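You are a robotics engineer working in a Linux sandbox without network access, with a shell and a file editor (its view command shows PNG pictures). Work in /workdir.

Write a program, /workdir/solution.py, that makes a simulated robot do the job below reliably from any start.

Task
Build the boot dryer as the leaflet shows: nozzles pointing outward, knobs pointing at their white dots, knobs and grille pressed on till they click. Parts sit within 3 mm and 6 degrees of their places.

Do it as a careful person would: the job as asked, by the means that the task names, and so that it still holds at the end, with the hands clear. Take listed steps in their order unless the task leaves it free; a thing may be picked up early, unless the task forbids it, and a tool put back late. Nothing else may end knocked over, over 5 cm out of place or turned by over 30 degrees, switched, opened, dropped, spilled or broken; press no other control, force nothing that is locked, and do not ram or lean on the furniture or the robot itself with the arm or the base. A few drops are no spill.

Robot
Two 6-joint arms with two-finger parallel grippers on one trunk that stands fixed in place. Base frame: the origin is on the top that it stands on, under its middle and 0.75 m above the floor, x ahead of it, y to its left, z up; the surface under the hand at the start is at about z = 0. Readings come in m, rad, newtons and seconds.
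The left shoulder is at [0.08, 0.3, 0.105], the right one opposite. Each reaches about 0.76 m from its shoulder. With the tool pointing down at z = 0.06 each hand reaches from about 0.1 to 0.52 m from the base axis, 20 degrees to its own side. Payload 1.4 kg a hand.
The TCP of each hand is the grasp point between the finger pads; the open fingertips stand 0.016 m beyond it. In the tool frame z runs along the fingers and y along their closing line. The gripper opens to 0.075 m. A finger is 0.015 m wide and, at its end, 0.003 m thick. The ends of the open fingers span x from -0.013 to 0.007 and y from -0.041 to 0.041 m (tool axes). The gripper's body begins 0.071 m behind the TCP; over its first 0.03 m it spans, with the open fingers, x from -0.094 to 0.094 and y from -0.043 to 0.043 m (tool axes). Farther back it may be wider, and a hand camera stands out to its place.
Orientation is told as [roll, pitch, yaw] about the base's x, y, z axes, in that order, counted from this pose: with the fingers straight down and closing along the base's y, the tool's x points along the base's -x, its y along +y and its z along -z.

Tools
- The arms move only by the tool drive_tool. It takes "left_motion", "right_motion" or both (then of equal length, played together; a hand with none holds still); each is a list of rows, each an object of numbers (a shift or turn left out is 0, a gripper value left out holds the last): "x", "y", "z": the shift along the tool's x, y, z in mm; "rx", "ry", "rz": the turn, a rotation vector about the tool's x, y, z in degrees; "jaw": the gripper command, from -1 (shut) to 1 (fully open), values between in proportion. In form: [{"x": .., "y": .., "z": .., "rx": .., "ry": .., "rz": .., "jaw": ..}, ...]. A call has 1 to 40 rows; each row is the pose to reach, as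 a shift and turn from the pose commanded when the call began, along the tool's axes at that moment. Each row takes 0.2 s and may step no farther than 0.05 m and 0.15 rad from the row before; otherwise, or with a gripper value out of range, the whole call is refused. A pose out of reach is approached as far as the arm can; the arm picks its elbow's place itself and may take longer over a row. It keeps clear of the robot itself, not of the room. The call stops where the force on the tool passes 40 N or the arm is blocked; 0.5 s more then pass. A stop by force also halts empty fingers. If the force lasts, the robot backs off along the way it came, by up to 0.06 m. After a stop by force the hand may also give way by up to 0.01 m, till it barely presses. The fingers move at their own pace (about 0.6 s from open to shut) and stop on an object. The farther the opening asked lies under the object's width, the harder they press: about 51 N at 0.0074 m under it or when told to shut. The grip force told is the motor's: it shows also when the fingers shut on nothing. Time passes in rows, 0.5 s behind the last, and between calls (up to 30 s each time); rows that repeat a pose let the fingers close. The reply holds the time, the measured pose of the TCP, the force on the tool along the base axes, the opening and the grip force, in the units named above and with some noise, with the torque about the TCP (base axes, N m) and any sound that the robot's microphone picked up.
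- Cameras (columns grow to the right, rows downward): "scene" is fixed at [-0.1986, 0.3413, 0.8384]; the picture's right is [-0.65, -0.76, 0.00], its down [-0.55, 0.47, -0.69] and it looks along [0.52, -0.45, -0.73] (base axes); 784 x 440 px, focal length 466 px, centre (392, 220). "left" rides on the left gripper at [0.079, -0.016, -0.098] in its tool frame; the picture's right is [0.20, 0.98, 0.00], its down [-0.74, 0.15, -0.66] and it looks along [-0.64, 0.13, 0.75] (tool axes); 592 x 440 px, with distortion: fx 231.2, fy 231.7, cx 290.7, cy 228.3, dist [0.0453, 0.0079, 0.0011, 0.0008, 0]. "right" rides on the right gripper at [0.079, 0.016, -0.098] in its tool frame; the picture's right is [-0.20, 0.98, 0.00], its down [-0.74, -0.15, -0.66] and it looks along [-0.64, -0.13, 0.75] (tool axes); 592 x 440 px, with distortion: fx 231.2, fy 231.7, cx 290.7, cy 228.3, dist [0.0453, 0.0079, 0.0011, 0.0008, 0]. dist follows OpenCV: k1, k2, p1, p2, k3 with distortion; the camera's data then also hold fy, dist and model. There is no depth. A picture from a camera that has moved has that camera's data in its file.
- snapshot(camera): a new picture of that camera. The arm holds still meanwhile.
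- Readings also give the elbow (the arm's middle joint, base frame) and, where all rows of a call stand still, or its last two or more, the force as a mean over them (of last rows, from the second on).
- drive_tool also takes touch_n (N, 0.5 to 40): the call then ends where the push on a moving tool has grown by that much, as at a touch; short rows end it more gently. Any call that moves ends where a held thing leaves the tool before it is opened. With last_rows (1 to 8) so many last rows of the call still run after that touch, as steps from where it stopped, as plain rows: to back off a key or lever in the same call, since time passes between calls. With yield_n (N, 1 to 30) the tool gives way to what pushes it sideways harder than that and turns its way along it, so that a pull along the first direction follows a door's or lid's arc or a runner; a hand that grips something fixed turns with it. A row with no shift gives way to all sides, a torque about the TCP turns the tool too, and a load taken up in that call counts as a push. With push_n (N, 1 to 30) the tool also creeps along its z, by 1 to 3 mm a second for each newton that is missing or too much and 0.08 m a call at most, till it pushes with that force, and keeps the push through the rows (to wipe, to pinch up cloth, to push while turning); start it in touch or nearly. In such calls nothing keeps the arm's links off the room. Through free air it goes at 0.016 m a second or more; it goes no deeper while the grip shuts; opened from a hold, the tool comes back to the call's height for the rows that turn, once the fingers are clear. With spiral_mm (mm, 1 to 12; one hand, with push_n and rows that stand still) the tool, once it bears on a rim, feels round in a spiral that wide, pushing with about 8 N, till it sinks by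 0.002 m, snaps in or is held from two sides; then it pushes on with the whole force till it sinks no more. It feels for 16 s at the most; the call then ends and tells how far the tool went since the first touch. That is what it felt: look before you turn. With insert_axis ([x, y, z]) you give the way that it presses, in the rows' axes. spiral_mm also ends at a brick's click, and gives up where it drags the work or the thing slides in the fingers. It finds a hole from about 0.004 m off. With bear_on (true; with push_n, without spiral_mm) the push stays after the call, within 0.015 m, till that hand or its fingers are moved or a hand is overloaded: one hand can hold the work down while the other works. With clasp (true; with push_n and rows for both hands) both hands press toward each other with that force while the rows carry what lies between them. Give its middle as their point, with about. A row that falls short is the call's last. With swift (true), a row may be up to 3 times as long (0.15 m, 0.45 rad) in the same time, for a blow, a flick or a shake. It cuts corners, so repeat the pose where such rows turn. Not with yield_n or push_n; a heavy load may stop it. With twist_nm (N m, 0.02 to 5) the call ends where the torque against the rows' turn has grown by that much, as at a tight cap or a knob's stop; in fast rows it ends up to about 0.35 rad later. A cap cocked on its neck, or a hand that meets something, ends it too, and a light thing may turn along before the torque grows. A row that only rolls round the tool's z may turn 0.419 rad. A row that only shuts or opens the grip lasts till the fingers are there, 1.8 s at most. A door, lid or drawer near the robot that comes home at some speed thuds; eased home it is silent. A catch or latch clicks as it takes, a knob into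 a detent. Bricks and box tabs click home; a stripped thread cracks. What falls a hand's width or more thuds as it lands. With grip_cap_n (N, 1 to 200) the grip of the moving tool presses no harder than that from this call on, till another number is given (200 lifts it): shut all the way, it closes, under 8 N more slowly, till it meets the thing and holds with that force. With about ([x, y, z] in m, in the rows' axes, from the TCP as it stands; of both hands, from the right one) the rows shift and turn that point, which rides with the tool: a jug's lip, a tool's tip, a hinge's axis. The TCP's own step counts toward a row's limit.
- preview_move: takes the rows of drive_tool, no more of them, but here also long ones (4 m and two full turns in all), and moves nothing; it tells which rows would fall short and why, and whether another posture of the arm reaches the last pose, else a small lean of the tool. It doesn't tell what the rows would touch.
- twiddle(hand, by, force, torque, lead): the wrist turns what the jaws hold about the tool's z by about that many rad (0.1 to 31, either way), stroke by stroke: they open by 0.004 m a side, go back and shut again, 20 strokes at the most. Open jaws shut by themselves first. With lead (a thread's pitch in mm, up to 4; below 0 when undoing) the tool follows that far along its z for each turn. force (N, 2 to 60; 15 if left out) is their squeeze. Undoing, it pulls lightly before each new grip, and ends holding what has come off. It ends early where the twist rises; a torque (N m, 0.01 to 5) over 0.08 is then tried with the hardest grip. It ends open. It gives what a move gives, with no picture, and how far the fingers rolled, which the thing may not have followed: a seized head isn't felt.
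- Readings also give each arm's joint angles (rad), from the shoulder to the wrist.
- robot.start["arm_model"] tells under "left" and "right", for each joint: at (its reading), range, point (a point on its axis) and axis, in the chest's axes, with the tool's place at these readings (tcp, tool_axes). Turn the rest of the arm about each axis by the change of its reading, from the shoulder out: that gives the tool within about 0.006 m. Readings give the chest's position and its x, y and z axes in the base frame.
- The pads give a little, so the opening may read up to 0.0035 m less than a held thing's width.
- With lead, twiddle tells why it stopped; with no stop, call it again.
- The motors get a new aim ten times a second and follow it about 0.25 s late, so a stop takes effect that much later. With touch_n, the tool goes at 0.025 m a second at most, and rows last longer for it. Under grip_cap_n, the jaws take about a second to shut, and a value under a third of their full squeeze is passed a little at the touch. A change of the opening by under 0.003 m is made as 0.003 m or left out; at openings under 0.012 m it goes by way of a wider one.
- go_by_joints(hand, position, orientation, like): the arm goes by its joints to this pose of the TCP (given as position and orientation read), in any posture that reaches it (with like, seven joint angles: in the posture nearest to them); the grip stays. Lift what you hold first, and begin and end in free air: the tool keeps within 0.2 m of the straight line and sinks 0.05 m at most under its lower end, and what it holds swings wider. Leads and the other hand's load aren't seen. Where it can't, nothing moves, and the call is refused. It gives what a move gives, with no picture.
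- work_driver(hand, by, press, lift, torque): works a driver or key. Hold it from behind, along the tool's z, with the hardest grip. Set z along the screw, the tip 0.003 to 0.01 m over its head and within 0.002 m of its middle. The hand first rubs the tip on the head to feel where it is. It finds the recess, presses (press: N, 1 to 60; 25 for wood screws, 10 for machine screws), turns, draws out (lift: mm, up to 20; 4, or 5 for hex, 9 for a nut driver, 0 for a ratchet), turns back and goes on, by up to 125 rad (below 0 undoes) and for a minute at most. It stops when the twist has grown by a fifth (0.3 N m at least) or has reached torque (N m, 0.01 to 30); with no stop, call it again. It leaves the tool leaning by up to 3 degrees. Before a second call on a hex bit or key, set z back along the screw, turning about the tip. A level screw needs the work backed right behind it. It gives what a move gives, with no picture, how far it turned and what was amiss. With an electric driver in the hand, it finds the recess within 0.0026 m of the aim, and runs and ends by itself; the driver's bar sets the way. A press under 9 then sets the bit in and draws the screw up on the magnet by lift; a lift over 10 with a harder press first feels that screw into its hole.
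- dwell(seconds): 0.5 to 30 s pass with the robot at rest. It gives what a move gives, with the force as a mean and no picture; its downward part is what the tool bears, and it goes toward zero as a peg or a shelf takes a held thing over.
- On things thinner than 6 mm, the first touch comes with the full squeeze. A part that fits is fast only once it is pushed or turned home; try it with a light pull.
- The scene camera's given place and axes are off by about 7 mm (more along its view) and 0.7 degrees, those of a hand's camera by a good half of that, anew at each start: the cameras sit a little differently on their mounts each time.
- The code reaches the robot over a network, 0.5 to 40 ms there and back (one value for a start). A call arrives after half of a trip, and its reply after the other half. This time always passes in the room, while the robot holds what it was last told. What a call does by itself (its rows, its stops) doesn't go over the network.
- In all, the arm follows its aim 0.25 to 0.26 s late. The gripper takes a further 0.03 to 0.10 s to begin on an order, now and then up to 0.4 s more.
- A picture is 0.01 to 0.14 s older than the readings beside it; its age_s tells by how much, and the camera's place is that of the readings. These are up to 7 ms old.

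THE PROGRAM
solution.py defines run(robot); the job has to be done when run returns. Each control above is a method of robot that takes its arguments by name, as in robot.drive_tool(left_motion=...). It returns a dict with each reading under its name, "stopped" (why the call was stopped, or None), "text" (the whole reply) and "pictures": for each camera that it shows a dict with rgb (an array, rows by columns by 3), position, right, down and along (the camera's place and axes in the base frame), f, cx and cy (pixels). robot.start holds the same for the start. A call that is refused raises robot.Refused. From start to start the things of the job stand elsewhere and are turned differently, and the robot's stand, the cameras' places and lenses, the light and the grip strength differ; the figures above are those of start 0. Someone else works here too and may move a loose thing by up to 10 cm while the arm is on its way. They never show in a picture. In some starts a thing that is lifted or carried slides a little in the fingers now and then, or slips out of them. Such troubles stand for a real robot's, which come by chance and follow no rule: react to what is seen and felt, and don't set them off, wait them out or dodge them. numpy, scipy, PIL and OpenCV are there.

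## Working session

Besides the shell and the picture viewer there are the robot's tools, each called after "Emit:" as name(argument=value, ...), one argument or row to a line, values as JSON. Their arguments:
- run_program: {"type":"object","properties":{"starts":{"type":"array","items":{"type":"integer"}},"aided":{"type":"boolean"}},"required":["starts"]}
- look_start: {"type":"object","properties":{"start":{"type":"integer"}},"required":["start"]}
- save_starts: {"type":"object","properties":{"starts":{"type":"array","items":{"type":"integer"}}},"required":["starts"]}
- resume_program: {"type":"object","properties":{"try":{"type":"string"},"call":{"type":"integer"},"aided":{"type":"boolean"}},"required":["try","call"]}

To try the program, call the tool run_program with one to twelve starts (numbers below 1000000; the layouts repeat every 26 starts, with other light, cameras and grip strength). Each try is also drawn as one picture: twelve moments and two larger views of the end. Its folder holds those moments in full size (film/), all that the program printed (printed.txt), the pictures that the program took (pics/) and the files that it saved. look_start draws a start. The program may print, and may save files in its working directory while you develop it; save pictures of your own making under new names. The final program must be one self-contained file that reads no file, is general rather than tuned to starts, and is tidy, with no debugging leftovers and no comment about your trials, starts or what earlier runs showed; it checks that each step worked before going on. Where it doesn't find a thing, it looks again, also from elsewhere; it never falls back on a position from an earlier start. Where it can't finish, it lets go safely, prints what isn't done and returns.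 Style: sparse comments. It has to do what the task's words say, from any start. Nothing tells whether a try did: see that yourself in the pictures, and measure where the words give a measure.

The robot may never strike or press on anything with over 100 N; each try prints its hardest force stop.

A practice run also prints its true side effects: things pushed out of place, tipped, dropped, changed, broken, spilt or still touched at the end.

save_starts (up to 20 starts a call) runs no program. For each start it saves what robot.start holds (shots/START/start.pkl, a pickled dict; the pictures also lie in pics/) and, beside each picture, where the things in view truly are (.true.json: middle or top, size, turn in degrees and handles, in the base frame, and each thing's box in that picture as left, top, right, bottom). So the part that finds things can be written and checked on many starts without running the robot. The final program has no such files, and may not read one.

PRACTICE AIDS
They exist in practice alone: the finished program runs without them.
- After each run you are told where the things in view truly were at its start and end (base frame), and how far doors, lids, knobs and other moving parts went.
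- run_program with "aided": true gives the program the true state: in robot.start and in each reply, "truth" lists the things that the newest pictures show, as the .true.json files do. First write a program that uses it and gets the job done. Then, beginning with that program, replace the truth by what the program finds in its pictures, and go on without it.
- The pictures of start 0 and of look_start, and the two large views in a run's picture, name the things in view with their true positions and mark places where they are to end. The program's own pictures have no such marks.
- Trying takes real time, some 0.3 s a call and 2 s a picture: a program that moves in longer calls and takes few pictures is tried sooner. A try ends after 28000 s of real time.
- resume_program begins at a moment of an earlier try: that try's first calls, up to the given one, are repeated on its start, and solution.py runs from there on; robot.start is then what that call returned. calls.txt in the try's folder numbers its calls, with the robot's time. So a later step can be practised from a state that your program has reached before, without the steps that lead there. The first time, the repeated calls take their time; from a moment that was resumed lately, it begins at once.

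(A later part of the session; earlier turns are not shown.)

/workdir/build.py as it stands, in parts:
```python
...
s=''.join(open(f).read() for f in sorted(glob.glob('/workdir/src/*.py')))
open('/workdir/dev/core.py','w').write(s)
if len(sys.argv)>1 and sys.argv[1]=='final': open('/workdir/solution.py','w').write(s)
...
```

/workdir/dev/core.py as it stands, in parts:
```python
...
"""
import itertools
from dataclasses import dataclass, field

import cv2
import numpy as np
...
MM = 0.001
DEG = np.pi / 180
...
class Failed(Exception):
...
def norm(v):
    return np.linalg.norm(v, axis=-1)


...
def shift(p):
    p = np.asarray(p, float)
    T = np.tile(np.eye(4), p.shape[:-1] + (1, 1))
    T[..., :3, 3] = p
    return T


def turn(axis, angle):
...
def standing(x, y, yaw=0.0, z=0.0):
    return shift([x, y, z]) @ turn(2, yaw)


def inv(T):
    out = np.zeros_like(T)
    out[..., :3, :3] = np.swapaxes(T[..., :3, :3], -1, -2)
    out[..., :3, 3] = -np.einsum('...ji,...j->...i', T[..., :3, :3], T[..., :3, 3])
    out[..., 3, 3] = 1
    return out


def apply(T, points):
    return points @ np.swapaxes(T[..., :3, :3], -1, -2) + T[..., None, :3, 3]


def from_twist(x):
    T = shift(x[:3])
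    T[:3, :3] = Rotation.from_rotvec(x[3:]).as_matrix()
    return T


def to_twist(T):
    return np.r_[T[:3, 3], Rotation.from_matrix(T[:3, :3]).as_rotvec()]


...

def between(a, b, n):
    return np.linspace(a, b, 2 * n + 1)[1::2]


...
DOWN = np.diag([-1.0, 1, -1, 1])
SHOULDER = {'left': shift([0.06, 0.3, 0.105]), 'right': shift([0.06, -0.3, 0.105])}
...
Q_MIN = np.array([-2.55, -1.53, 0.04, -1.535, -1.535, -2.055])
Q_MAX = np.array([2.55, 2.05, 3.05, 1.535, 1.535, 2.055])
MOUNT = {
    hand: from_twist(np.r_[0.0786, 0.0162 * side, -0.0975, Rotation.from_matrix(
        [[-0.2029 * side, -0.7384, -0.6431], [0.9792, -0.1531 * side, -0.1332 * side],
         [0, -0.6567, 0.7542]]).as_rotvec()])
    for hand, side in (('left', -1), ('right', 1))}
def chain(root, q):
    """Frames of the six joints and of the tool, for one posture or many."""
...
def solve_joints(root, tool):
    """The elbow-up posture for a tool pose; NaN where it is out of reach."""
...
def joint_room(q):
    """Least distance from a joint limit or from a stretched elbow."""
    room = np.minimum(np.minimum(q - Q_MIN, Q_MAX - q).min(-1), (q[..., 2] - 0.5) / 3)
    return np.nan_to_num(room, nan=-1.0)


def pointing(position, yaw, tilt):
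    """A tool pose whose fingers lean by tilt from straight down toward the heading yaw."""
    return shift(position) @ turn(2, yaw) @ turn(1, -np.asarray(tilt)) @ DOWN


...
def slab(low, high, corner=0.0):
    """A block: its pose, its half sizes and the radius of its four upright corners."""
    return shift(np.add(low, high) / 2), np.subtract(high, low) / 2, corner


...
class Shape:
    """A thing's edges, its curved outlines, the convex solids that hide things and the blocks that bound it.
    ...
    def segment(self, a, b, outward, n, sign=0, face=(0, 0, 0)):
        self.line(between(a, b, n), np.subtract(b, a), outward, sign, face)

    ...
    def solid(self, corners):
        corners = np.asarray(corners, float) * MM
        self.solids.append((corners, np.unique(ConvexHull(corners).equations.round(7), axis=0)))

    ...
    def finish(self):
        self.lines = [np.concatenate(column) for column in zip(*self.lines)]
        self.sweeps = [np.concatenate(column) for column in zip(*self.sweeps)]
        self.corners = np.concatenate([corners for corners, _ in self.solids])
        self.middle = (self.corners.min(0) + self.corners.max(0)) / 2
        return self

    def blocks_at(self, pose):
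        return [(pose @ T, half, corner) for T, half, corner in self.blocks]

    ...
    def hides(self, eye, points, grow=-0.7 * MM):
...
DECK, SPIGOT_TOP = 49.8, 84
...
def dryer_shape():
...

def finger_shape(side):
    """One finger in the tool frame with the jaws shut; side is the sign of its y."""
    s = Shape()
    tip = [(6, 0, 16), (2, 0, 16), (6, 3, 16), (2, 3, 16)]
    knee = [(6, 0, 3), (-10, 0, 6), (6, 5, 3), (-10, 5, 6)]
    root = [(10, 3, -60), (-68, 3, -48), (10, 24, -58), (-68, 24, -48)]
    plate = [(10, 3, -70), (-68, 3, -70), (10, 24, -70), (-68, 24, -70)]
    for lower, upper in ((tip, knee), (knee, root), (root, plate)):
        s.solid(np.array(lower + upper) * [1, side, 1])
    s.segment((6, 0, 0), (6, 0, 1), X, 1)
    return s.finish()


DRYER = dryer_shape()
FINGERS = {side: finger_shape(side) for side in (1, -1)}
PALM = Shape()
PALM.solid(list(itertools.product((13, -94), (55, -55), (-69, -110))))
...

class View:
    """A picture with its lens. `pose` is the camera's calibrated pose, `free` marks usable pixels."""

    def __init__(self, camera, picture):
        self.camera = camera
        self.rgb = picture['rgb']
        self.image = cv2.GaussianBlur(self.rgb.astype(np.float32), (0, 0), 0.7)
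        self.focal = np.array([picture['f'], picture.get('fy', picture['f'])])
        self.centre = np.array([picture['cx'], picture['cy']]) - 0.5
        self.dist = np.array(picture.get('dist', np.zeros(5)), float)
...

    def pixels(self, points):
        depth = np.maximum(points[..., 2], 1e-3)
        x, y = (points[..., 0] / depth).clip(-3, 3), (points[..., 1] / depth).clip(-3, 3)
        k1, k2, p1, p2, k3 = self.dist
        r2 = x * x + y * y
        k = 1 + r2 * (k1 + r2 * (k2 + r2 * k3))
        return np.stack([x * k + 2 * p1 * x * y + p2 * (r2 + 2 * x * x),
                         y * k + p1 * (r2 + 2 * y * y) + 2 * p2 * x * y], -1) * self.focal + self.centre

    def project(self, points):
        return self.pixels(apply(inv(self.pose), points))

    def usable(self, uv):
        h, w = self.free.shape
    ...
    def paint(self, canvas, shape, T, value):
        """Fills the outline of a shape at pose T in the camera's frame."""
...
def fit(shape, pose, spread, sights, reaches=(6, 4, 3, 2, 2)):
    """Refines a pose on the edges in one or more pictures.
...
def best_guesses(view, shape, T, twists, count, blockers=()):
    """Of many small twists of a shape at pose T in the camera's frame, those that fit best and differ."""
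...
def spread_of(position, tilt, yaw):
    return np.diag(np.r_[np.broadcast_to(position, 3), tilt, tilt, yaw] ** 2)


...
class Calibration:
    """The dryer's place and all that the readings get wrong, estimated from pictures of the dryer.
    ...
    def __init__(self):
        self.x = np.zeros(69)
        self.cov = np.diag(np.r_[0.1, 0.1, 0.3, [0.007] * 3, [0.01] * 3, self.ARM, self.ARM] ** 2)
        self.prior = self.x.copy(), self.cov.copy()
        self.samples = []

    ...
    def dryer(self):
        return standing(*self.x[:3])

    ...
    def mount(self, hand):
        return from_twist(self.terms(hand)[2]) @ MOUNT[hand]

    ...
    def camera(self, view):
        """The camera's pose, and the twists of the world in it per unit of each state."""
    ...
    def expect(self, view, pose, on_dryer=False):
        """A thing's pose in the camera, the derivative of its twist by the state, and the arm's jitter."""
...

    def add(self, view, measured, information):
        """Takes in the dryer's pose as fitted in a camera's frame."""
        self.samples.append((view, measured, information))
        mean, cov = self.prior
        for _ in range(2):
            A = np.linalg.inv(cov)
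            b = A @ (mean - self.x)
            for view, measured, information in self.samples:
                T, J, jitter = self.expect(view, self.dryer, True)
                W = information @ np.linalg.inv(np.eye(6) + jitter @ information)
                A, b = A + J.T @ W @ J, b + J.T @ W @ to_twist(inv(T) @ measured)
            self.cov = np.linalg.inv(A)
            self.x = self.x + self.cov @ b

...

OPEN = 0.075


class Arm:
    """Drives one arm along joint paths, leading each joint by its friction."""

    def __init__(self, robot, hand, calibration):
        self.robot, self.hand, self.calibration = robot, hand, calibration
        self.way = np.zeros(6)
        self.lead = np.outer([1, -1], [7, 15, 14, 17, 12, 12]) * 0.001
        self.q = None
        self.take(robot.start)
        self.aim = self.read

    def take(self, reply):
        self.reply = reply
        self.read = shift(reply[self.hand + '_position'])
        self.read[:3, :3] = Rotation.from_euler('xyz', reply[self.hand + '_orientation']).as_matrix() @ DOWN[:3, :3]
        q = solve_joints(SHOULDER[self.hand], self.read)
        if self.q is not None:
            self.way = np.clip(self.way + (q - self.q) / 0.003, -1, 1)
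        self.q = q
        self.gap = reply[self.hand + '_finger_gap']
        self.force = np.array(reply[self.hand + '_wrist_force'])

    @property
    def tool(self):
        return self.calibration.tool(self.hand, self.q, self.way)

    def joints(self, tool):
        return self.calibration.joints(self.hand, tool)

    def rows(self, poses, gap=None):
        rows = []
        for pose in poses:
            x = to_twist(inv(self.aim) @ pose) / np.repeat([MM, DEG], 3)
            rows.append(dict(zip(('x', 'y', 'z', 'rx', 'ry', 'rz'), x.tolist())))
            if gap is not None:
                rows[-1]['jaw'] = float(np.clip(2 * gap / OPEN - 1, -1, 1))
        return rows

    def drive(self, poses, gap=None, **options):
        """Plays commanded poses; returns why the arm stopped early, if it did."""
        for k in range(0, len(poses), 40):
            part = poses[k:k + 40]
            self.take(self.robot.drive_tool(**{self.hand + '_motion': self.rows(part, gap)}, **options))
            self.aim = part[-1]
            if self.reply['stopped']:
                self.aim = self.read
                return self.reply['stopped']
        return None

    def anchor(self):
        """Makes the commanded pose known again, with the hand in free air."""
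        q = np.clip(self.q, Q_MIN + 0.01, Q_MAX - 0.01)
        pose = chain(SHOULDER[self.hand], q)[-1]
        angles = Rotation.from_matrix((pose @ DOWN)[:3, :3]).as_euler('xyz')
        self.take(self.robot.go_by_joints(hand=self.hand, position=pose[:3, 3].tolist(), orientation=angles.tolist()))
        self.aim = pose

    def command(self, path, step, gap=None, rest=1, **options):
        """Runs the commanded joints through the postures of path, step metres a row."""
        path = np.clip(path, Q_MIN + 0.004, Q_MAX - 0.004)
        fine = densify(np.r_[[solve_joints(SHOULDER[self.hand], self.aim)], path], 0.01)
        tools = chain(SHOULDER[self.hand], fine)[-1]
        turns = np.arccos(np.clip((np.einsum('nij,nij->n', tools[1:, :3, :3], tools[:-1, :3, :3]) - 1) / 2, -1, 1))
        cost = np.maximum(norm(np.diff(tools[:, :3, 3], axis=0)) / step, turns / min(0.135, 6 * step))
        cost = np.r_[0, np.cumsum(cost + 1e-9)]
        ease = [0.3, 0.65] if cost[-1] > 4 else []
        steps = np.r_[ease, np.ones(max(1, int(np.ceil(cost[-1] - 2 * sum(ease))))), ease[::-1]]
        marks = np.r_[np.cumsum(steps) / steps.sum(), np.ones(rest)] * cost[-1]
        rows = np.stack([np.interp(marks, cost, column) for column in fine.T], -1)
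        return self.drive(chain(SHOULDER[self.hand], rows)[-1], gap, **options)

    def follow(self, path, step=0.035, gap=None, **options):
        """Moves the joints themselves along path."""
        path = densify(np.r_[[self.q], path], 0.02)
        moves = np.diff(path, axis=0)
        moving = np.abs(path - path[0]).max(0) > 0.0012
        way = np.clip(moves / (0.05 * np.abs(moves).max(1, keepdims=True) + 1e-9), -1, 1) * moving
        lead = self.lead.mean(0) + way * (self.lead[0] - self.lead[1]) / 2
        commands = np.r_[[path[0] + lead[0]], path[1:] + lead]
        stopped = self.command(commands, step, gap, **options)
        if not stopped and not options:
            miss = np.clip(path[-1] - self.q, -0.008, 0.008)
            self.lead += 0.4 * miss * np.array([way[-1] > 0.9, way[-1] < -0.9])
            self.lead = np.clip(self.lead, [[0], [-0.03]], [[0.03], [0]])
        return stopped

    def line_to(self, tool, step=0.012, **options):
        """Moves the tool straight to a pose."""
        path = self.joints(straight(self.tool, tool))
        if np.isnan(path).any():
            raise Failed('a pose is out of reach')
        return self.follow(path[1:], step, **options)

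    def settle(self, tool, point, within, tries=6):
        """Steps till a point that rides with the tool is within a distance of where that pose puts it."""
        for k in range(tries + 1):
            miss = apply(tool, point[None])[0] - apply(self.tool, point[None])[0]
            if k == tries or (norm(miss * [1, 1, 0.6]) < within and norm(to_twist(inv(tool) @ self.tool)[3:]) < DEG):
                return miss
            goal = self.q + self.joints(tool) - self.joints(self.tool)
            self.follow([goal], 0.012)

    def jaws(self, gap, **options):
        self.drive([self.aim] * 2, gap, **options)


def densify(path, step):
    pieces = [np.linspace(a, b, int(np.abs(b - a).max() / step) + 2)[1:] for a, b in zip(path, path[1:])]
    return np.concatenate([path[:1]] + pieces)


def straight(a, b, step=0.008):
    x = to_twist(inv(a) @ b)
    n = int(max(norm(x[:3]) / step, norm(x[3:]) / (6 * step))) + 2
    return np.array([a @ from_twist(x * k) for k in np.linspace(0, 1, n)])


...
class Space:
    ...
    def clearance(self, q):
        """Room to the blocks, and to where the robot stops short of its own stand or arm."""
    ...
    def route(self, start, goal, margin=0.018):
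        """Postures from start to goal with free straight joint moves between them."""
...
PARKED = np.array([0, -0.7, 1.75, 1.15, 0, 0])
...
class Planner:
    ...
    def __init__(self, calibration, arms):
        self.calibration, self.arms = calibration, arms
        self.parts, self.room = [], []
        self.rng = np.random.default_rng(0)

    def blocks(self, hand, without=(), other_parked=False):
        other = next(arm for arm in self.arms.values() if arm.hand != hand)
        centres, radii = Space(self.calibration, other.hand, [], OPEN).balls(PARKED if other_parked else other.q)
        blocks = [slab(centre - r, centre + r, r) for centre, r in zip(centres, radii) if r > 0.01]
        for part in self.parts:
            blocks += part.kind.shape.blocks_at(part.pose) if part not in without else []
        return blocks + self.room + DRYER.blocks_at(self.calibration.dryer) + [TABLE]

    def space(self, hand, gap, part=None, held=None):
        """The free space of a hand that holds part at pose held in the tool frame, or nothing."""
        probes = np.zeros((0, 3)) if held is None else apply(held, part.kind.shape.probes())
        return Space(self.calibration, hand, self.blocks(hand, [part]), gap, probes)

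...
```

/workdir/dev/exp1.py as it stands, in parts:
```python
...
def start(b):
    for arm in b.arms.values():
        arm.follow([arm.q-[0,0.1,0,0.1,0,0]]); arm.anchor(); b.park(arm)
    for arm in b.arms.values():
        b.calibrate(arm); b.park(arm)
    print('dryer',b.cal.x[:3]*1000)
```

View /workdir/v/a.png

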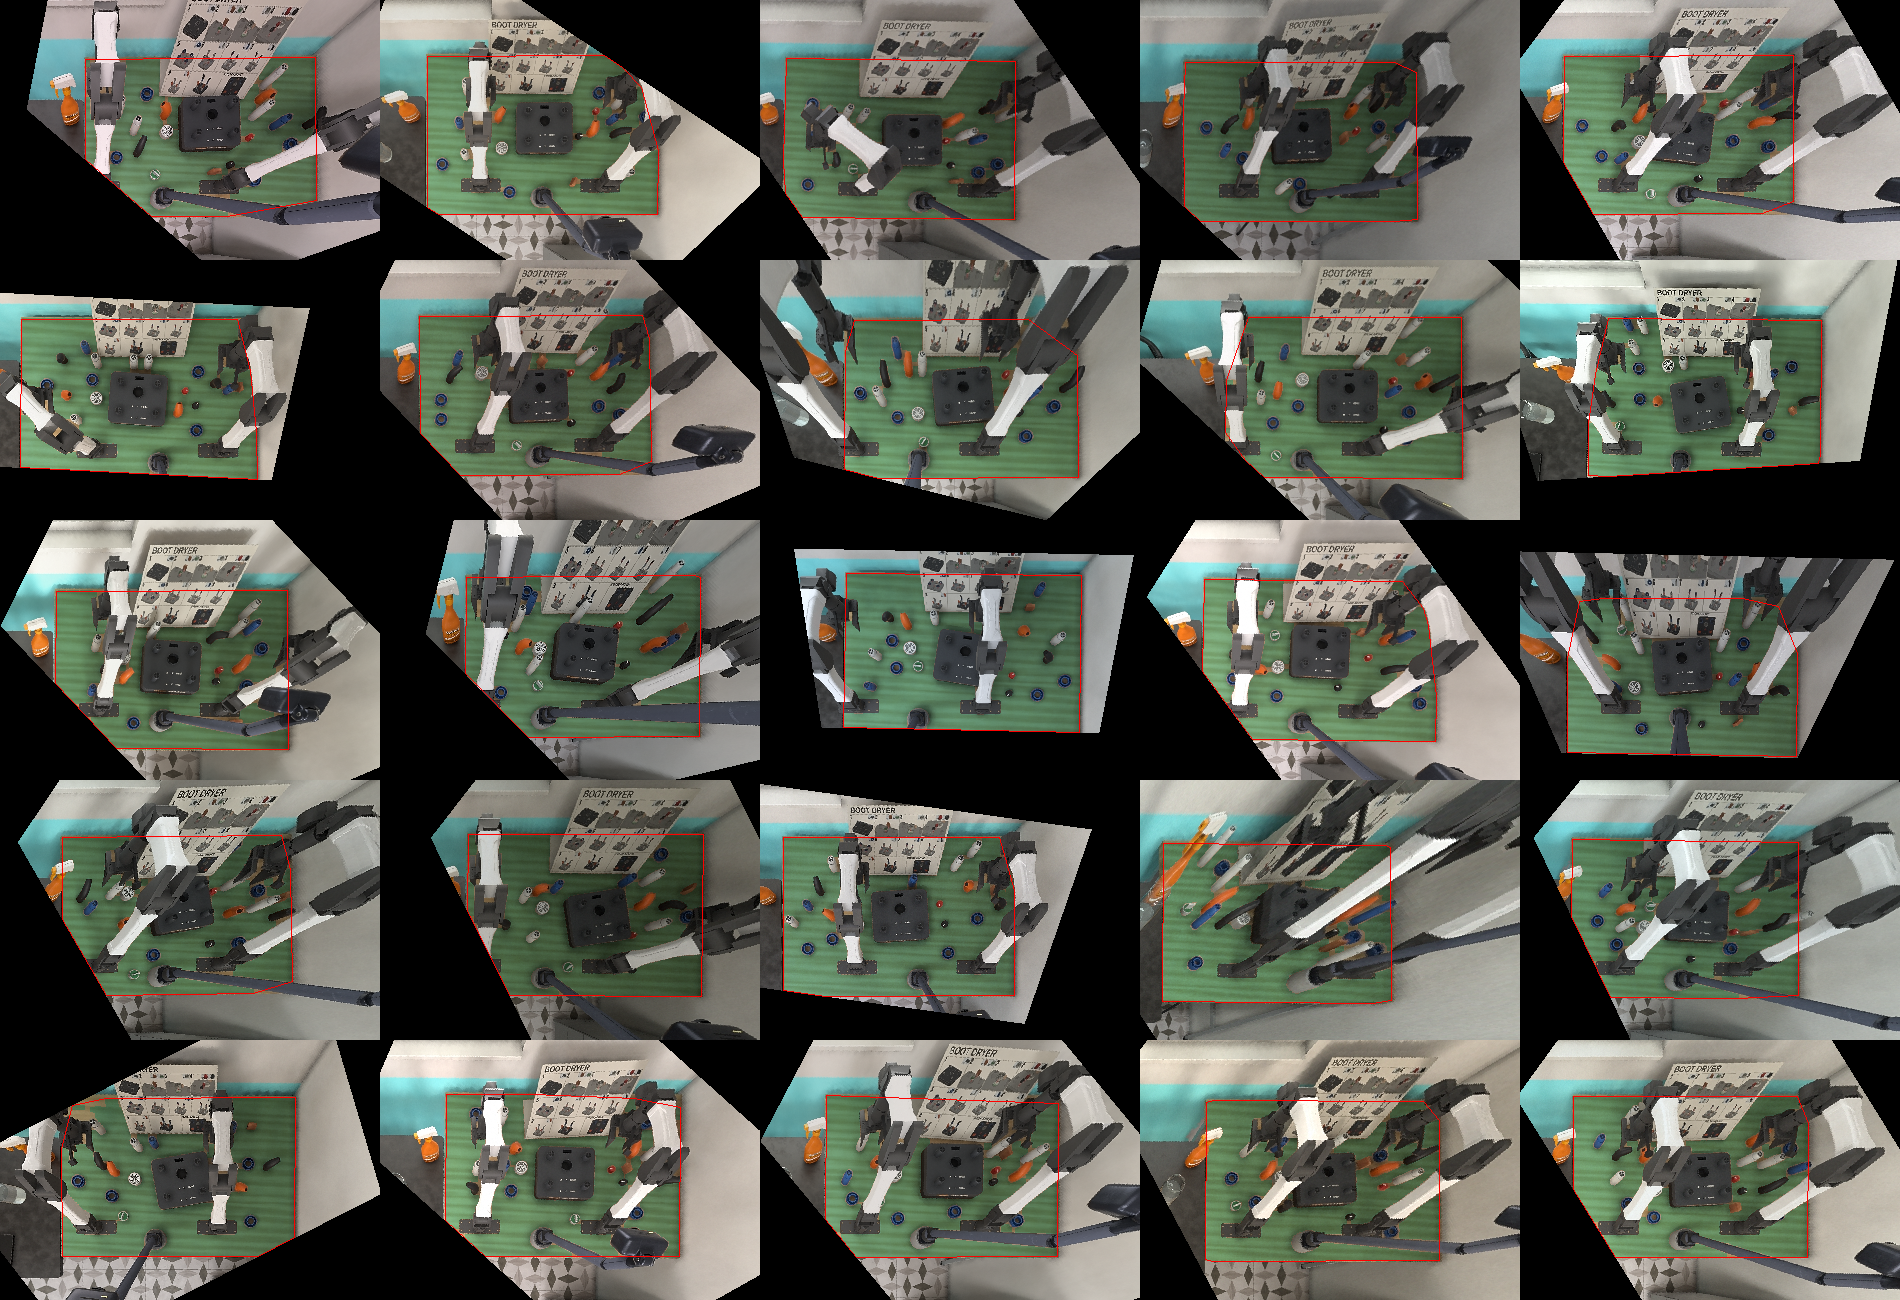

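```bash
cd /workdir; python3 - <<'E'
import re
s=open('src/40_arm.py').read()
a=s.index('class Arm:'); b=s.index('def densify')
new='''class Arm:
    """Drives one arm along joint paths, leading each joint by its friction."""

    def __init__(self, robot, hand, calibration):
        self.robot, self.hand, self.calibration = robot, hand, calibration
        self.way = np.zeros(6)
        self.q = None
        self.take(robot.start)
        self.aim, self.adrift = self.read, True

    def take(self, reply):
        self.reply = reply
        self.read = shift(reply[self.hand + '_position'])
        self.read[:3, :3] = Rotation.from_euler('xyz', reply[self.hand + '_orientation']).as_matrix() @ DOWN[:3, :3]
        q = solve_joints(SHOULDER[self.hand], self.read)
        if self.q is not None:
            self.way = np.clip(self.way + (q - self.q) / 0.003, -1, 1)
        self.q = q
        self.gap = reply[self.hand + '_finger_gap']

    @property
    def tool(self):
        return self.calibration.tool(self.hand, self.q, self.way)

    @property
    def lead(self):
        """How far each joint's command is ahead of its reading."""
        return solve_joints(SHOULDER[self.hand], self.aim) - self.q

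    def joints(self, tool):
        return self.calibration.joints(self.hand, tool)

    def rows(self, poses, gap=None):
        rows = []
        for pose in poses:
            x = to_twist(inv(self.aim) @ pose) / np.repeat([MM, DEG], 3)
            rows.append(dict(zip(('x', 'y', 'z', 'rx', 'ry', 'rz'), x.tolist())))
            if gap is not None:
                rows[-1]['jaw'] = float(np.clip(2 * gap / OPEN - 1, -1, 1))
        return {self.hand + '_motion': rows}

    def drive(self, poses, gap=None, **options):
        """Plays commanded poses; returns why the arm stopped early, if it did."""
        for k in range(0, len(poses), 40):
            part = poses[k:k + 40]
            self.take(self.robot.drive_tool(**self.rows(part, gap), **options))
            self.aim = part[-1]
            if self.reply['stopped'] or 'push_n' in options:
                self.aim, self.adrift = self.read, True
                return self.reply['stopped']
        return None

    def anchor(self):
        """Makes the commanded pose known again, with the hand in free air."""
        pose = chain(SHOULDER[self.hand], np.clip(self.q, Q_MIN + 0.01, Q_MAX - 0.01))[-1]
        angles = Rotation.from_matrix((pose @ DOWN)[:3, :3]).as_euler('xyz')
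        self.take(self.robot.go_by_joints(hand=self.hand, position=pose[:3, 3].tolist(), orientation=angles.tolist()))
        self.aim, self.adrift = pose, False

    def command(self, path, step, gap=None, **options):
        """Runs the commanded joints through the postures of path, step metres a row."""
        path = np.clip(path, Q_MIN + 0.004, Q_MAX - 0.004)
        fine = densify(np.r_[[self.q + self.lead], path], 0.01)
        tools = chain(SHOULDER[self.hand], fine)[-1]
        turns = np.arccos(np.clip((np.einsum('nij,nij->n', tools[1:, :3, :3], tools[:-1, :3, :3]) - 1) / 2, -1, 1))
        cost = np.maximum(norm(np.diff(tools[:, :3, 3], axis=0)) / step, turns / min(0.135, 6 * step))
        cost = np.r_[0, np.cumsum(cost + 1e-9)]
        ease = [0.3, 0.65] if cost[-1] > 4 else []
        steps = np.r_[ease, np.ones(max(1, int(np.ceil(cost[-1] - 2 * sum(ease))))), ease[::-1]]
        marks = np.r_[np.cumsum(steps) / steps.sum(), 1] * cost[-1]
        rows = np.stack([np.interp(marks, cost, column) for column in fine.T], -1)
        return self.drive(chain(SHOULDER[self.hand], rows)[-1], gap, **options)

    def follow(self, path, step=0.035, gap=None, **options):
        """Moves the joints themselves along path."""
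        path = densify(np.r_[[self.q], path], 0.02)
        moves = np.diff(path, axis=0)
        moving = np.abs(path - path[0]).max(0) > 0.0012
        lead = FRICTION * np.clip(moves / (0.05 * np.abs(moves).max(1, keepdims=True) + 1e-9), -1, 1) * moving
        return self.command(np.r_[[path[0] + lead[0]], path[1:] + lead], step, gap, **options)

    def line_to(self, tool, step=0.012, **options):
        """Moves the tool straight to a pose."""
        path = self.joints(straight(self.tool, tool))
        if np.isnan(path).any():
            raise Failed('a pose is out of reach')
        return self.follow(path[1:], step, **options)

    def miss(self, tool, point):
        """The way from a point that rides with the tool to where that pose would put it."""
        return (apply(tool, point[None]) - apply(self.tool, point[None]))[0]

    def settle(self, tool, point, within, tries=5):
        """Steps till the point misses by no more than a distance, or by twice that in height."""
        for _ in range(tries):
            askew = norm(to_twist(inv(tool) @ self.tool)[3:])
            if norm(self.miss(tool, point) * [1, 1, 0.5]) < within and askew < DEG:
                return True
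            error = self.joints(tool) - self.joints(self.tool)
            way = np.sign(error) * (np.abs(error) > 0.0008)
            keep = (way == 0) | (way * self.lead > 0.6 * FRICTION)
            lead = np.where(keep, self.lead, 0.9 * way * FRICTION).clip(-2 * FRICTION, 2 * FRICTION)
            if np.isnan(error).any() or self.command([self.q + error * np.abs(way) + lead], 0.015):
                break
        return False

    def jaws(self, gap):
        self.drive([self.aim] * 2, gap)


'''
s=s[:a]+new+s[b:]
s=s.replace("OPEN = 0.075\n","OPEN = 0.075\nFRICTION = np.array([7, 15, 14, 17, 12, 12]) * 0.001\n")
open('src/40_arm.py','w').write(s)

s=open('src/10_shapes.py').read()
s=s.replace('''def finger_shape(side):''','''def leaflet_shape(half=206, length=295, tip=28 * DEG):
    s = Shape()
    top = length * np.array([np.sin(tip), 0, np.cos(tip)])
    s.segment(-half * Y, half * Y, -top, 40)
    s.segment(top - half * Y, top + half * Y, top, 20)
    for k in (1, -1):
        s.segment(k * half * Y, top + k * half * Y, k * Y, 25)
    s.solid([a + k * half * Y for a in (0 * top, top, top * [1, 0, 0]) for k in (1, -1)])
    T, size, corner = slab(np.array([0, -half, 0]) * MM, np.array([20, half, length]) * MM)
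    s.blocks.append((turn(1, tip) @ T, size, corner))
    return s.finish()


def finger_shape(side):''').replace("DRYER = dryer_shape()\n","DRYER = dryer_shape()\nLEAFLET = leaflet_shape()\n")
open('src/10_shapes.py','w').write(s)

s=open('src/20_vision.py').read()
s=s.replace('''class View:
''','''# Log ratios of red and of blue to green, and log green, all relative to the table's wood; then their spreads.
COLOURS = {'wood': [(0, 0, -0.1), (0.035, 0.045, 0.35)],
           'black': [(-0.1, 0.22, -1.1), (0.06, 0.08, 0.35)],
           'white': [(-0.15, 0.26, 0.15), (0.05, 0.06, 0.3)],
           'blue': [(-0.6, 0.73, -0.6), (0.15, 0.15, 0.35)],
           'green': [(-0.6, -0.05, -0.3), (0.15, 0.1, 0.3)],
           'orange': [(0.55, -0.53, -0.3), (0.12, 0.15, 0.35)],
           'brown': [(0.27, -0.05, -0.48), (0.07, 0.07, 0.3)],
           'red': [(0.9, 0.3, -1.0), (0.2, 0.1, 0.4)]}
LABEL = {name: k for k, name in enumerate([*COLOURS, 'other', 'unseen'])}


class View:
''')
s=s.replace('''    def pixels(self, points):''','''    @cached_property
    def labels(self):
        """The colour that each pixel has."""
        red, green, blue = np.moveaxis(np.log(self.image + 6), 2, 0)
        tone = np.array([red - green, blue - green, green])
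        wood = (np.abs(tone[0] - 0.25) < 0.15) & (np.abs(tone[1] + 0.45) < 0.25)
        tone -= np.median(tone[:, wood], 1)[:, None, None] if wood.any() else 0
        cost = [sum(((layer - m) / s) ** 2 + 2 * np.log(s) for layer, m, s in zip(tone, mean, spread))
                for mean, spread in COLOURS.values()]
        labels = np.argmin(cost + [np.zeros_like(red)], 0).astype(np.uint8)
        return np.where(self.free, labels, LABEL['unseen']).astype(np.uint8)

    def lookup(self, image, points, outside):
        """The values of an image at points in the room."""
        seen = apply(inv(self.pose), points)
        u, v = np.moveaxis(np.rint(self.pixels(seen)).astype(int), -1, 0)
        h, w = image.shape
        inside = (seen[..., 2] > 0.02) & (u >= 0) & (u < w) & (v >= 0) & (v < h)
        return np.where(inside, image[v.clip(0, h - 1), u.clip(0, w - 1)], outside)

    def pixels(self, points):''')
s=s.replace('''    def project(self, points):
        return self.pixels(apply(inv(self.pose), points))

''','')
open('src/20_vision.py','w').write(s)
s=open('src/00_head.py').read()
s=s.replace("from dataclasses import dataclass, field\n","from dataclasses import dataclass\nfrom functools import cached_property\n")
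s=s.replace('''def between(a, b, n):''','''def grid(*axes):
    return np.stack(np.meshgrid(*axes, indexing='ij'), -1)


def between(a, b, n):''')
open('src/00_head.py','w').write(s)
E
cat > src/70_finding.py <<'E'


# ---------------------------------------------------------------- finding things

CELL = 0.005
FLOOR = grid(np.arange(-0.1, 0.9, CELL), np.arange(-1, 0.9, CELL), [0.0])[:, :, 0]


def worth(colour):
    """What each label tells about a point being inside a thing of this colour."""
    table = np.zeros(len(LABEL), np.float32)
    table[[LABEL['wood'], LABEL[colour]]] = -2, 1
    return table


def table_bounds(views):
    """The lowest and the highest corner of the table top."""
    wood = np.any([view.lookup(view.labels, FLOOR, LABEL['unseen']) == LABEL['wood'] for view in views], 0)
    cells = FLOOR[cv2.morphologyEx(wood.astype(np.uint8), cv2.MORPH_OPEN, np.ones((7, 7))) > 0]
    if len(cells) < 2000:
        raise Failed('the table is not in sight')
    return np.percentile(cells, [0.1, 99.9], 0)


def likeliest(views, colour, points, places, bias=0):
    """Of many places (x, y, yaw) of a big thing, the one where its points show its colour best."""
    poses = shift(places * [1, 1, 0]) @ turn(2, places[:, 2])
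    points = apply(poses, points)
    score = sum(worth(colour)[view.lookup(view.labels, points, LABEL['unseen'])].mean(1) for view in views)
    return poses[np.argmax(score / len(views) + bias)]


def dryer_by_colour(view):
    places = grid(np.arange(0.15, 0.5, 0.012), np.arange(-0.4, 0.3, 0.012), np.arange(-5, 6) * 7 * DEG)
    deck = grid(np.linspace(-110, 110, 6), np.linspace(-125, 125, 6), [DECK]) * MM
    return likeliest([view], 'black', deck.reshape(-1, 3), places.reshape(-1, 3))


def find_leaflet(views, dryer):
    """The leaflet stands at the front of the bright patch behind the dryer where no wood shows."""
    x, y = dryer[:2, 3]
    places = grid(x + np.arange(0.1, 0.36, 0.008), y + np.arange(-0.25, 0.25, 0.01), np.arange(-2, 3) * 4 * DEG)
    places = places.reshape(-1, 3)
    face = apply(LEAFLET.blocks[0][0], grid([-1], np.linspace(-0.97, 0.97, 11), [-0.97, -0.8, -0.5]).reshape(-1, 3)
                 * LEAFLET.blocks[0][1])
    pose = likeliest(views, 'white', face, places, -2 * places[:, 0])
    sights = [(view, inv(view.pose), [(DRYER, inv(view.pose) @ dryer)]) for view in views]
    return fit(LEAFLET, pose, spread_of([0.015, 0.015, 0.001], 0.003, 0.05), sights, (14, 10, 6, 4, 3))
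E
cat > src/80_survey.py <<'E'


# ---------------------------------------------------------------- looking round

class Surveyor(Planner):
    """Moves the arms through free space and keeps the picture of the room up to date."""

    def __init__(self, robot):
        calibration = Calibration()
        super().__init__(calibration, {hand: Arm(robot, hand, calibration) for hand in SHOULDER})
        self.robot = robot
        self.views, self.latest = [], {}

    def go(self, arm, goal, gap=None, part=None, held=None):
        """Takes the hand through free air to a posture."""
        for _ in range(2):
            if arm.adrift:
                arm.anchor()
            for via in self.space(arm.hand, max(arm.gap, gap or 0), part, held).route(arm.q, goal):
                if arm.follow([via], gap=gap) or np.abs(arm.q - via).max() > 0.04:
                    arm.adrift = True
                    break
            else:
                return
        raise Failed('the arm was held up')

    def park(self, arm):
        if np.abs(arm.q - PARKED).max() > 0.05:
            self.go(arm, PARKED)

    def make_way(self, arm):
        for other in self.arms.values():
            if other is not arm:
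                self.park(other)

    def look(self, camera):
        view = View(camera, self.robot.snapshot(camera=camera)['pictures'][camera])
        if camera in self.arms:
            arm, T = self.arms[camera], inv(self.calibration.mount(camera))
            view.q, view.way = solve_joints(SHOULDER[camera], view.read @ inv(MOUNT[camera])), arm.way.copy()
            view.paint(view.free, PALM, T, 0)
            for side, finger in FINGERS.items():
                view.paint(view.free, finger, T @ shift(side * arm.gap / 2 * Y), 0)
            view.free = cv2.erode(view.free, np.ones((7, 7) if camera in self.latest else (25, 25), np.uint8))
        view.pose = self.calibration.camera(view)[0]
        self.latest[camera] = view
        return view

    def in_the_way(self, view, *without):
        return [(part.kind.shape, inv(view.pose) @ part.pose) for part in self.parts if part not in without]

    def sight(self, view, blockers=()):
        """Fits the dryer to a picture and learns from it; tells whether it was there."""
        calibration = self.calibration
        T, J, jitter = calibration.expect(view, calibration.dryer, True)
        spread = J @ calibration.cov @ J.T + jitter
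        doubt = np.sqrt(spread.diagonal()[:3].max())
        starts, reaches = [T], (5, 3, 2, 2)
        if doubt > 0.012 and view.camera != 'scene':
            T, spread = inv(view.pose) @ dryer_by_colour(view), spread_of([0.01, 0.01, 0.015], 0.04, 0.06)
        if doubt > 0.003:
            twists = self.rng.multivariate_normal(np.zeros(6), 1.5 * spread, 6000)
            starts = [T @ from_twist(x) for x in best_guesses(view, DRYER, T, twists, 6, blockers)]
            reaches = (10, 8, 6, 4, 3, 2, 2)
        best = max((fit(DRYER, start, 4 * spread, [(view, np.eye(4), blockers)], reaches) for start in starts),
                   key=lambda found: found.hits)
        if best.share < 0.38 or best.count < 100:
            return False
        calibration.add(view, best.pose, best.information)
        view.pose = calibration.camera(view)[0]
        return True

    def lookouts(self, arm, places, yaws, tilts):
        """The postures with good room among those that point the fingers like this."""
        q = arm.joints(pointing(places, yaws, tilts))
        q = q[joint_room(q) > 0.06]
        return q[self.space(arm.hand, OPEN).clearance(q) > 0.024]

    def calibrate(self, arm, count=8):
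        """Looks at the dryer from the postures that teach the most about the arm."""
        calibration, n = self.calibration, 2500
        self.make_way(arm)
        seen = 0
        for attempt in range(2 * count):
            centre = calibration.dryer[:3, 3]
            places = centre + self.rng.uniform([-0.2, -0.25, 0.135], [0.06, 0.25, 0.26], (n, 3))
            toward = centre + 0.08 * X - places
            yaws = np.arctan2(toward[:, 1], toward[:, 0]) + self.rng.uniform(-0.6, 0.6, n)
            q = self.lookouts(arm, places, yaws, self.rng.uniform(0, 40 * DEG, n))
            x, y, depth = (inv(calibration.tool(arm.hand, q) @ MOUNT[arm.hand]) @ [*centre[:2], 0.05, 1]).T[:3]
            good = (np.abs(x / depth) < 0.5) & (np.abs(y / depth + 0.275) < 0.275)
            if not good.any():
                break
            gain = (depth - 2 * np.abs(x) + self.rng.normal(0, 0.03 * attempt, len(x)))[good]
            if seen:
                gain = [calibration.doubt(arm.hand, posture) for posture in q[good][:120]]
            self.go(arm, q[good][np.argmax(gain)], OPEN)
            view = self.look(arm.hand)
            if self.sight(view):
                self.views.append(view)
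                self.guard_leaflet()
                seen += 1
                if seen == count:
                    return
        if seen < count - 3:
            raise Failed('the dryer is not in sight')

    def guard_leaflet(self):
        """Until the leaflet is found, keeps clear of wherever it might stand."""
        if self.leaflet is None:
            behind = standing(self.calibration.dryer[0, 3] + 0.15, 0) @ turn(1, 20 * DEG)
            T, half, corner = slab([0, -0.6, 0], [0.3, 0.6, 0.31])
            self.room['leaflet'] = [(behind @ T, half, corner)]

    def fence(self, views):
        """Walls rise behind and to the right of the table; other things stand beyond its left edge."""
        self.bounds = (_, right, _), (back, left, _) = table_bounds(views)
        self.room['walls'] = [slab([-1, -2, 0], [2, right, 1]), slab([back, -2, 0], [2, 2, 1]),
                              slab([0.1, left + 0.03, 0], [2, 2, 0.27])]

    def prepare(self):
        self.fence([View('scene', self.robot.start['pictures']['scene'])])
        self.room['unknown'] = [slab([-1, -1, 0], [1, 1, 0.1])]
        self.guard_leaflet()
        for arm in self.arms.values():
            arm.follow([arm.q - [0, 0.25, 0, 0, 0, 0]])
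        for arm in self.arms.values():
            self.park(arm)
        for hand in ('right', 'left'):
            self.calibrate(self.arms[hand])
        self.park(self.arms['left'])
        scene = self.look('scene')
        if self.sight(scene):
            self.views.append(scene)
        for view in self.views:
            view.pose = self.calibration.camera(view)[0]
        found = find_leaflet(self.views, self.calibration.dryer)
        if found.share > 0.15:
            self.leaflet = found.pose
            self.room['leaflet'] = LEAFLET.blocks_at(found.pose)

    def coverage(self, view, pose, cells):
        """How well a camera at this pose would show each cell."""
        view = copy.copy(view)
        view.pose, eye = pose, pose[:3, 3]
        shown = view.lookup(view.free, cells, 0) * np.clip(1.7 - norm(cells - eye) / 0.35, 0.3 * (eye[2] > 0.5), 1)
        for shape, T in [(DRYER, self.calibration.dryer)] + [(LEAFLET, self.leaflet)] * (self.leaflet is not None):
            back = inv(T)
            shown[shown > 0] *= ~shape.hides(apply(back, eye[None])[0], apply(back, cells[shown > 0]))
        return shown

    def look_round(self, count, near=None):
        """Adds the pictures that show most of what the others don't, mainly near a point if one is given."""
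        cells = FLOOR[::4, ::4].reshape(-1, 3) + 0.008 * Z
        reach = np.min([norm(cells - T[:3, 3]) for T in SHOULDER.values()], 0)
        cells = cells[((cells > self.bounds[0]) & (cells < self.bounds[1]))[:, :2].all(1) & (reach < 0.62)]
        need = np.ones(len(cells)) if near is None else 0.01 + np.exp(-(norm(cells - near) / 0.15) ** 2)
        for view in self.views:
            need *= 1 - 0.6 * self.coverage(view, view.pose, cells)
        options, n = [], 1200
        for hand, arm in self.arms.items():
            swing = self.rng.uniform(-2.3, 2.3, n)
            places = SHOULDER[hand][:3, 3] + self.rng.uniform(0.15, 0.42, (n, 1)) * turn(2, swing)[:, :3, 0]
            places[:, 2] = self.rng.uniform(0.14, 0.26, n)
            for q in self.lookouts(arm, places, swing + self.rng.uniform(-1.5, 1.5, n), self.rng.uniform(-0.3, 0.4, n))[:120]:
                pose = self.calibration.tool(hand, q) @ self.calibration.mount(hand)
                options.append((hand, q, self.coverage(self.latest[hand], pose, cells)))
        chosen = []
        for _ in range(min(count, len(options))):
            chosen.append(options.pop(np.argmax([shown @ need for _, _, shown in options])))
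            need *= 1 - 0.6 * chosen[-1][2]
        for hand, q, _ in sorted(chosen, key=lambda option: (option[0], option[1][0])):
            try:
                self.make_way(self.arms[hand])
                self.go(self.arms[hand], q, OPEN)
            except Failed:
                continue
            self.views.append(self.look(hand))
E
python3 - <<'E'
s=open('/workdir/src/65_scene.py').read()
s=s.replace("self.parts, self.room = [], []\n","self.parts, self.room, self.leaflet = [], {}, None\n")
s=s.replace("return blocks + self.room + DRYER","return sum(self.room.values(), blocks) + DRYER")
open('/workdir/src/65_scene.py','w').write(s)
s=open('/workdir/src/00_head.py').read()
s=s.replace("import itertools\n","import copy\nimport itertools\n")
open('/workdir/src/00_head.py','w').write(s)
s=open('/workdir/src/30_calibration.py').read()
s=s.replace("        self.x = np.zeros(69)\n        self.cov = np.diag(np.r_[0.1, 0.1, 0.3,","        self.x = np.r_[0.3, np.zeros(68)]\n        self.cov = np.diag(np.r_[0.1, 0.2, 0.3,")
s=s.replace('''    def add(self, view''','''    def doubt(self, hand, q):
        """How unsure the dryer's pose would be in a picture from this posture."""
        _, J, jitter = self.expect(SimpleNamespace(camera=hand, q=q, way=0), self.dryer, True)
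        return np.linalg.slogdet(J @ self.cov @ J.T + jitter)[1]

    def add(self, view''')
open('/workdir/src/30_calibration.py','w').write(s)
s=open('/workdir/src/00_head.py').read()
s=s.replace("from functools import cached_property\n","from functools import cached_property\nfrom types import SimpleNamespace\n")
open('/workdir/src/00_head.py','w').write(s)
E
cat > dev/debug.py <<'E'
import sys; sys.path.insert(0,'/workdir/dev')
import core, pickle, time, traceback
from core import *
np.set_printoptions(precision=1,suppress=True,linewidth=170)
LOG=[]; MOVES=[]; T0=time.time(); OUT=[]
def mm(T): return (to_twist(T)/np.repeat([MM,DEG],3)).round(1)
def say(*a): OUT.append(' '.join(str(x) for x in a))
def hook(cls,name,after=None,before=None):
    f=getattr(cls,name)
    def g(*a,**k):
        if before: before(*a,**k)
        r=f(*a,**k)
        if after: after(r,*a,**k)
        return r
    setattr(cls,name,g)
LAST={}
hook(core,'fit',lambda r,shape,*a,**k: LAST.setdefault('fits',[]).append(r))
def _look(v,s,camera): LOG.append(v); v.gap=s.arms[camera].gap if camera in s.arms else 0; v.mount=s.calibration.mount(camera) if camera in s.arms else None; v.n=len(LOG)-1
hook(Surveyor,'look',_look)
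def _sight0(s,v,*a,**k): LAST['fits']=[]; LAST['T']=inv(v.pose)@s.calibration.dryer
def _sight(r,s,v,*a,**k):
    if not LAST['fits']: return
    f=max(LAST['fits'],key=lambda f:f.hits); say('  sight',v.n,v.camera,r,mm(inv(LAST['T'])@f.pose),round(f.share,2),f.count)
hook(Surveyor,'sight',_sight,_sight0)
def _drive(r,arm,poses,gap=None,**o):
    p=arm.reply; MOVES.append(dict(hand=arm.hand,t=p['t'],q=arm.q.copy(),aim=poses[-1],way=arm.way.copy(),F=p[arm.hand+'_wrist_force'],M=p[arm.hand+'_ft_torque'],n=len(poses),gap=arm.gap,o=o,adrift=arm.adrift,stopped=p['stopped']))
    if p['stopped']: say('  STOP',round(p['t'],1),p['stopped'][:150])
hook(Arm,'drive',_drive)
def save(s):
    vs=[]
    for v in LOG:
        vs.append(dict(camera=v.camera,rgb=v.rgb,focal=v.focal,centre=v.centre,dist=v.dist,read=v.read,pose=v.pose,final=s.calibration.camera(v)[0],free=np.packbits(v.free),q=getattr(v,'q',None),way=getattr(v,'way',None),gap=v.gap,mount=v.mount,used=v in s.views,notes=getattr(v,'notes',[])))
    pickle.dump(dict(views=vs,x=s.calibration.x,cov=s.calibration.cov,leaflet=s.leaflet,bounds=getattr(s,'bounds',None),room=s.room,moves=MOVES,parts=[(p.kind.name,p.pose,p.place is not None) for p in s.parts]),open('log.pkl','wb'))
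    open('debug.txt','w').write('\n'.join(OUT)+'\n')
E
cat > solution.py <<'E'
import sys; sys.path.insert(0,'/workdir/dev')
from debug import *
def run(robot):
    s=Surveyor(robot)
    try:
        s.prepare(); say('bounds',s.bounds*1000,'dryer',s.calibration.x[:3]*1000,'leaflet',None if s.leaflet is None else mm(s.leaflet),LAST['fits'][-1].share); print(OUT[-1])
        s.look_round(10)
        for a in s.arms.values(): s.park(a)
    except Exception: print(traceback.format_exc()[-600:])
    print(len(LOG),'pictures',round(time.time()-T0),'s wall',time.time(),max(a.reply['t'] for a in s.arms.values()))
    save(s)
E
python3 build.py; python3 -c "
import sys; sys.path.insert(0,'dev'); import debug"
```

```text
1421 lines
```

Emit:
run_program(
  starts=[0,18],
)

```text
start 0: the program ran to its end; ended at 131 s after 68 calls; force stops 0; side effects: none; picture: runs/011_start0/film.png
truly, at the start (base frame, m): boot dryer base middle [0.357, -0.229, 0.042], turned -88.0 degrees; dryer air filter middle [0.121, 0.026, 0.014], turned -130.0 degrees; cedar scent block middle [0.129, -0.259, 0.023], turned 92.0 degrees; drip cup middle [0.208, 0.218, 0.007], turned -92.0 degrees; long air tube middle [0.432, 0.205, 0.048], turned -117.0 degrees; shoe nozzle middle [0.421, -0.013, 0.04], turned 80.0 degrees; drip cup middle [0.269, -0.651, 0.007], turned 60.0 degrees; long air tube middle [0.409, -0.466, 0.048], turned -68.0 degrees; shoe nozzle middle [0.484, -0.498, 0.04], turned 174.0 degrees; drip cup middle [0.524, 0.064, 0.007], turned 167.0 degrees; long air tube middle [0.34, 0.131, 0.048], turned 154.0 degrees; short extension tube middle [0.572, 0.217, 0.036], turned -88.0 degrees; boot nozzle middle [0.244, 0.109, 0.048], turned -22.0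 degrees; drip cup middle [0.09, -0.469, 0.007], turned -89.0 degrees; long air tube middle [0.567, -0.523, 0.048], turned -8.0 degrees; short extension tube middle [0.362, -0.571, 0.036], turned -125.0 degrees
truly, at the end (base frame, m): boot dryer base middle [0.357, -0.229, 0.042], turned -88.0 degrees; dryer air filter middle [0.121, 0.026, 0.014], turned -130.0 degrees; cedar scent block middle [0.129, -0.259, 0.023], turned 92.0 degrees; drip cup middle [0.208, 0.218, 0.007], turned -92.0 degrees; long air tube middle [0.432, 0.205, 0.048], turned -117.0 degrees; shoe nozzle middle [0.421, -0.013, 0.04], turned 80.0 degrees; drip cup middle [0.269, -0.651, 0.007], turned 60.0 degrees; long air tube middle [0.409, -0.466, 0.048], turned -68.0 degrees; shoe nozzle middle [0.484, -0.498, 0.04], turned 174.0 degrees; drip cup middle [0.524, 0.064, 0.007], turned 167.0 degrees; long air tube middle [0.34, 0.131, 0.048], turned 154.0 degrees; short extension tube middle [0.572, 0.217, 0.036], turned -88.0 degrees; boot nozzle middle [0.244, 0.109, 0.048], turned -22.0 degrees; long air tube middle [0.567, -0.523, 0.048], turned -8.0 degrees; short extension tube middle [0.362, -0.571, 0.036], turned -125.0 degrees; boot nozzle middle [0.373, -0.725, 0.048], turned 60.0 degrees
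bounds [[ -85. -785.    0.]
 [ 710.  370.    0.]] dryer [ 357.7 -231.5   36.6] leaflet [ 524.7 -216.4   -2.1    0.1   -0.    -2.9] 0.2782593037661931
29 pictures 85 s wall 1798206757.7960148 131.0

start 18: the program ran to its end; ended at 121 s after 68 calls; force stops 0; side effects: none; picture: runs/011_start18/film.png
truly, at the start (base frame, m): boot dryer base middle [0.308, 0.089, 0.042], turned -87.0 degrees; dryer air filter middle [0.428, 0.348, 0.014], turned -26.0 degrees; cedar scent block middle [0.439, -0.379, 0.023], turned -169.0 degrees; drip cup middle [0.2, 0.423, 0.007], turned -53.0 degrees; long air tube middle [0.281, 0.61, 0.048], turned -29.0 degrees; shoe nozzle middle [0.316, 0.432, 0.04], turned 71.0 degrees; drip cup middle [0.13, -0.155, 0.007], turned -63.0 degrees; long air tube middle [0.56, -0.188, 0.048], turned -125.0 degrees; shoe nozzle middle [0.455, -0.246, 0.04], turned 108.0 degrees; drip cup middle [0.153, 0.546, 0.007], turned 85.0 degrees; long air tube middle [0.556, 0.414, 0.048], turned 117.0 degrees; short extension tube middle [0.362, 0.538, 0.036], turned -32.0 degrees; boot nozzle middle [0.451, 0.483, 0.048], turned 6.0 degrees; drip cup middle [0.302, -0.302, 0.007], turned 173.0 degrees; long air tube middle [0.627, -0.271, 0.048], turned 167.0 degrees; short extension tube middle [0.482, 0.024, 0.036], turned -105.0 degrees
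truly, at the end (base frame, m): boot dryer base middle [0.308, 0.089, 0.042], turned -87.0 degrees; dryer air filter middle [0.428, 0.348, 0.014], turned -26.0 degrees; cedar scent block middle [0.439, -0.379, 0.023], turned -169.0 degrees; drip cup middle [0.2, 0.423, 0.007], turned -53.0 degrees; long air tube middle [0.281, 0.61, 0.048], turned -29.0 degrees; shoe nozzle middle [0.316, 0.432, 0.04], turned 71.0 degrees; drip cup middle [0.13, -0.155, 0.007], turned -63.0 degrees; long air tube middle [0.56, -0.188, 0.048], turned -125.0 degrees; shoe nozzle middle [0.455, -0.246, 0.04], turned 108.0 degrees; drip cup middle [0.153, 0.546, 0.007], turned 85.0 degrees; long air tube middle [0.556, 0.414, 0.048], turned 117.0 degrees; short extension tube middle [0.362, 0.538, 0.036], turned -32.0 degrees; boot nozzle middle [0.451, 0.483, 0.048], turned 6.0 degrees; drip cup middle [0.302, -0.302, 0.007], turned 173.0 degrees; long air tube middle [0.627, -0.271, 0.048], turned 167.0 degrees; short extension tube middle [0.482, 0.024, 0.036], turned -105.0 degrees
bounds [[ -85. -475.    0.]
 [ 710.  685.    0.]] dryer [305.8  94.3  58.1] leaflet [521.1 112.    2.9  -0.    0.2  -0.3] 0.49583623626657186
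29 pictures 74 s wall 1798206746.2811768 121.0
```

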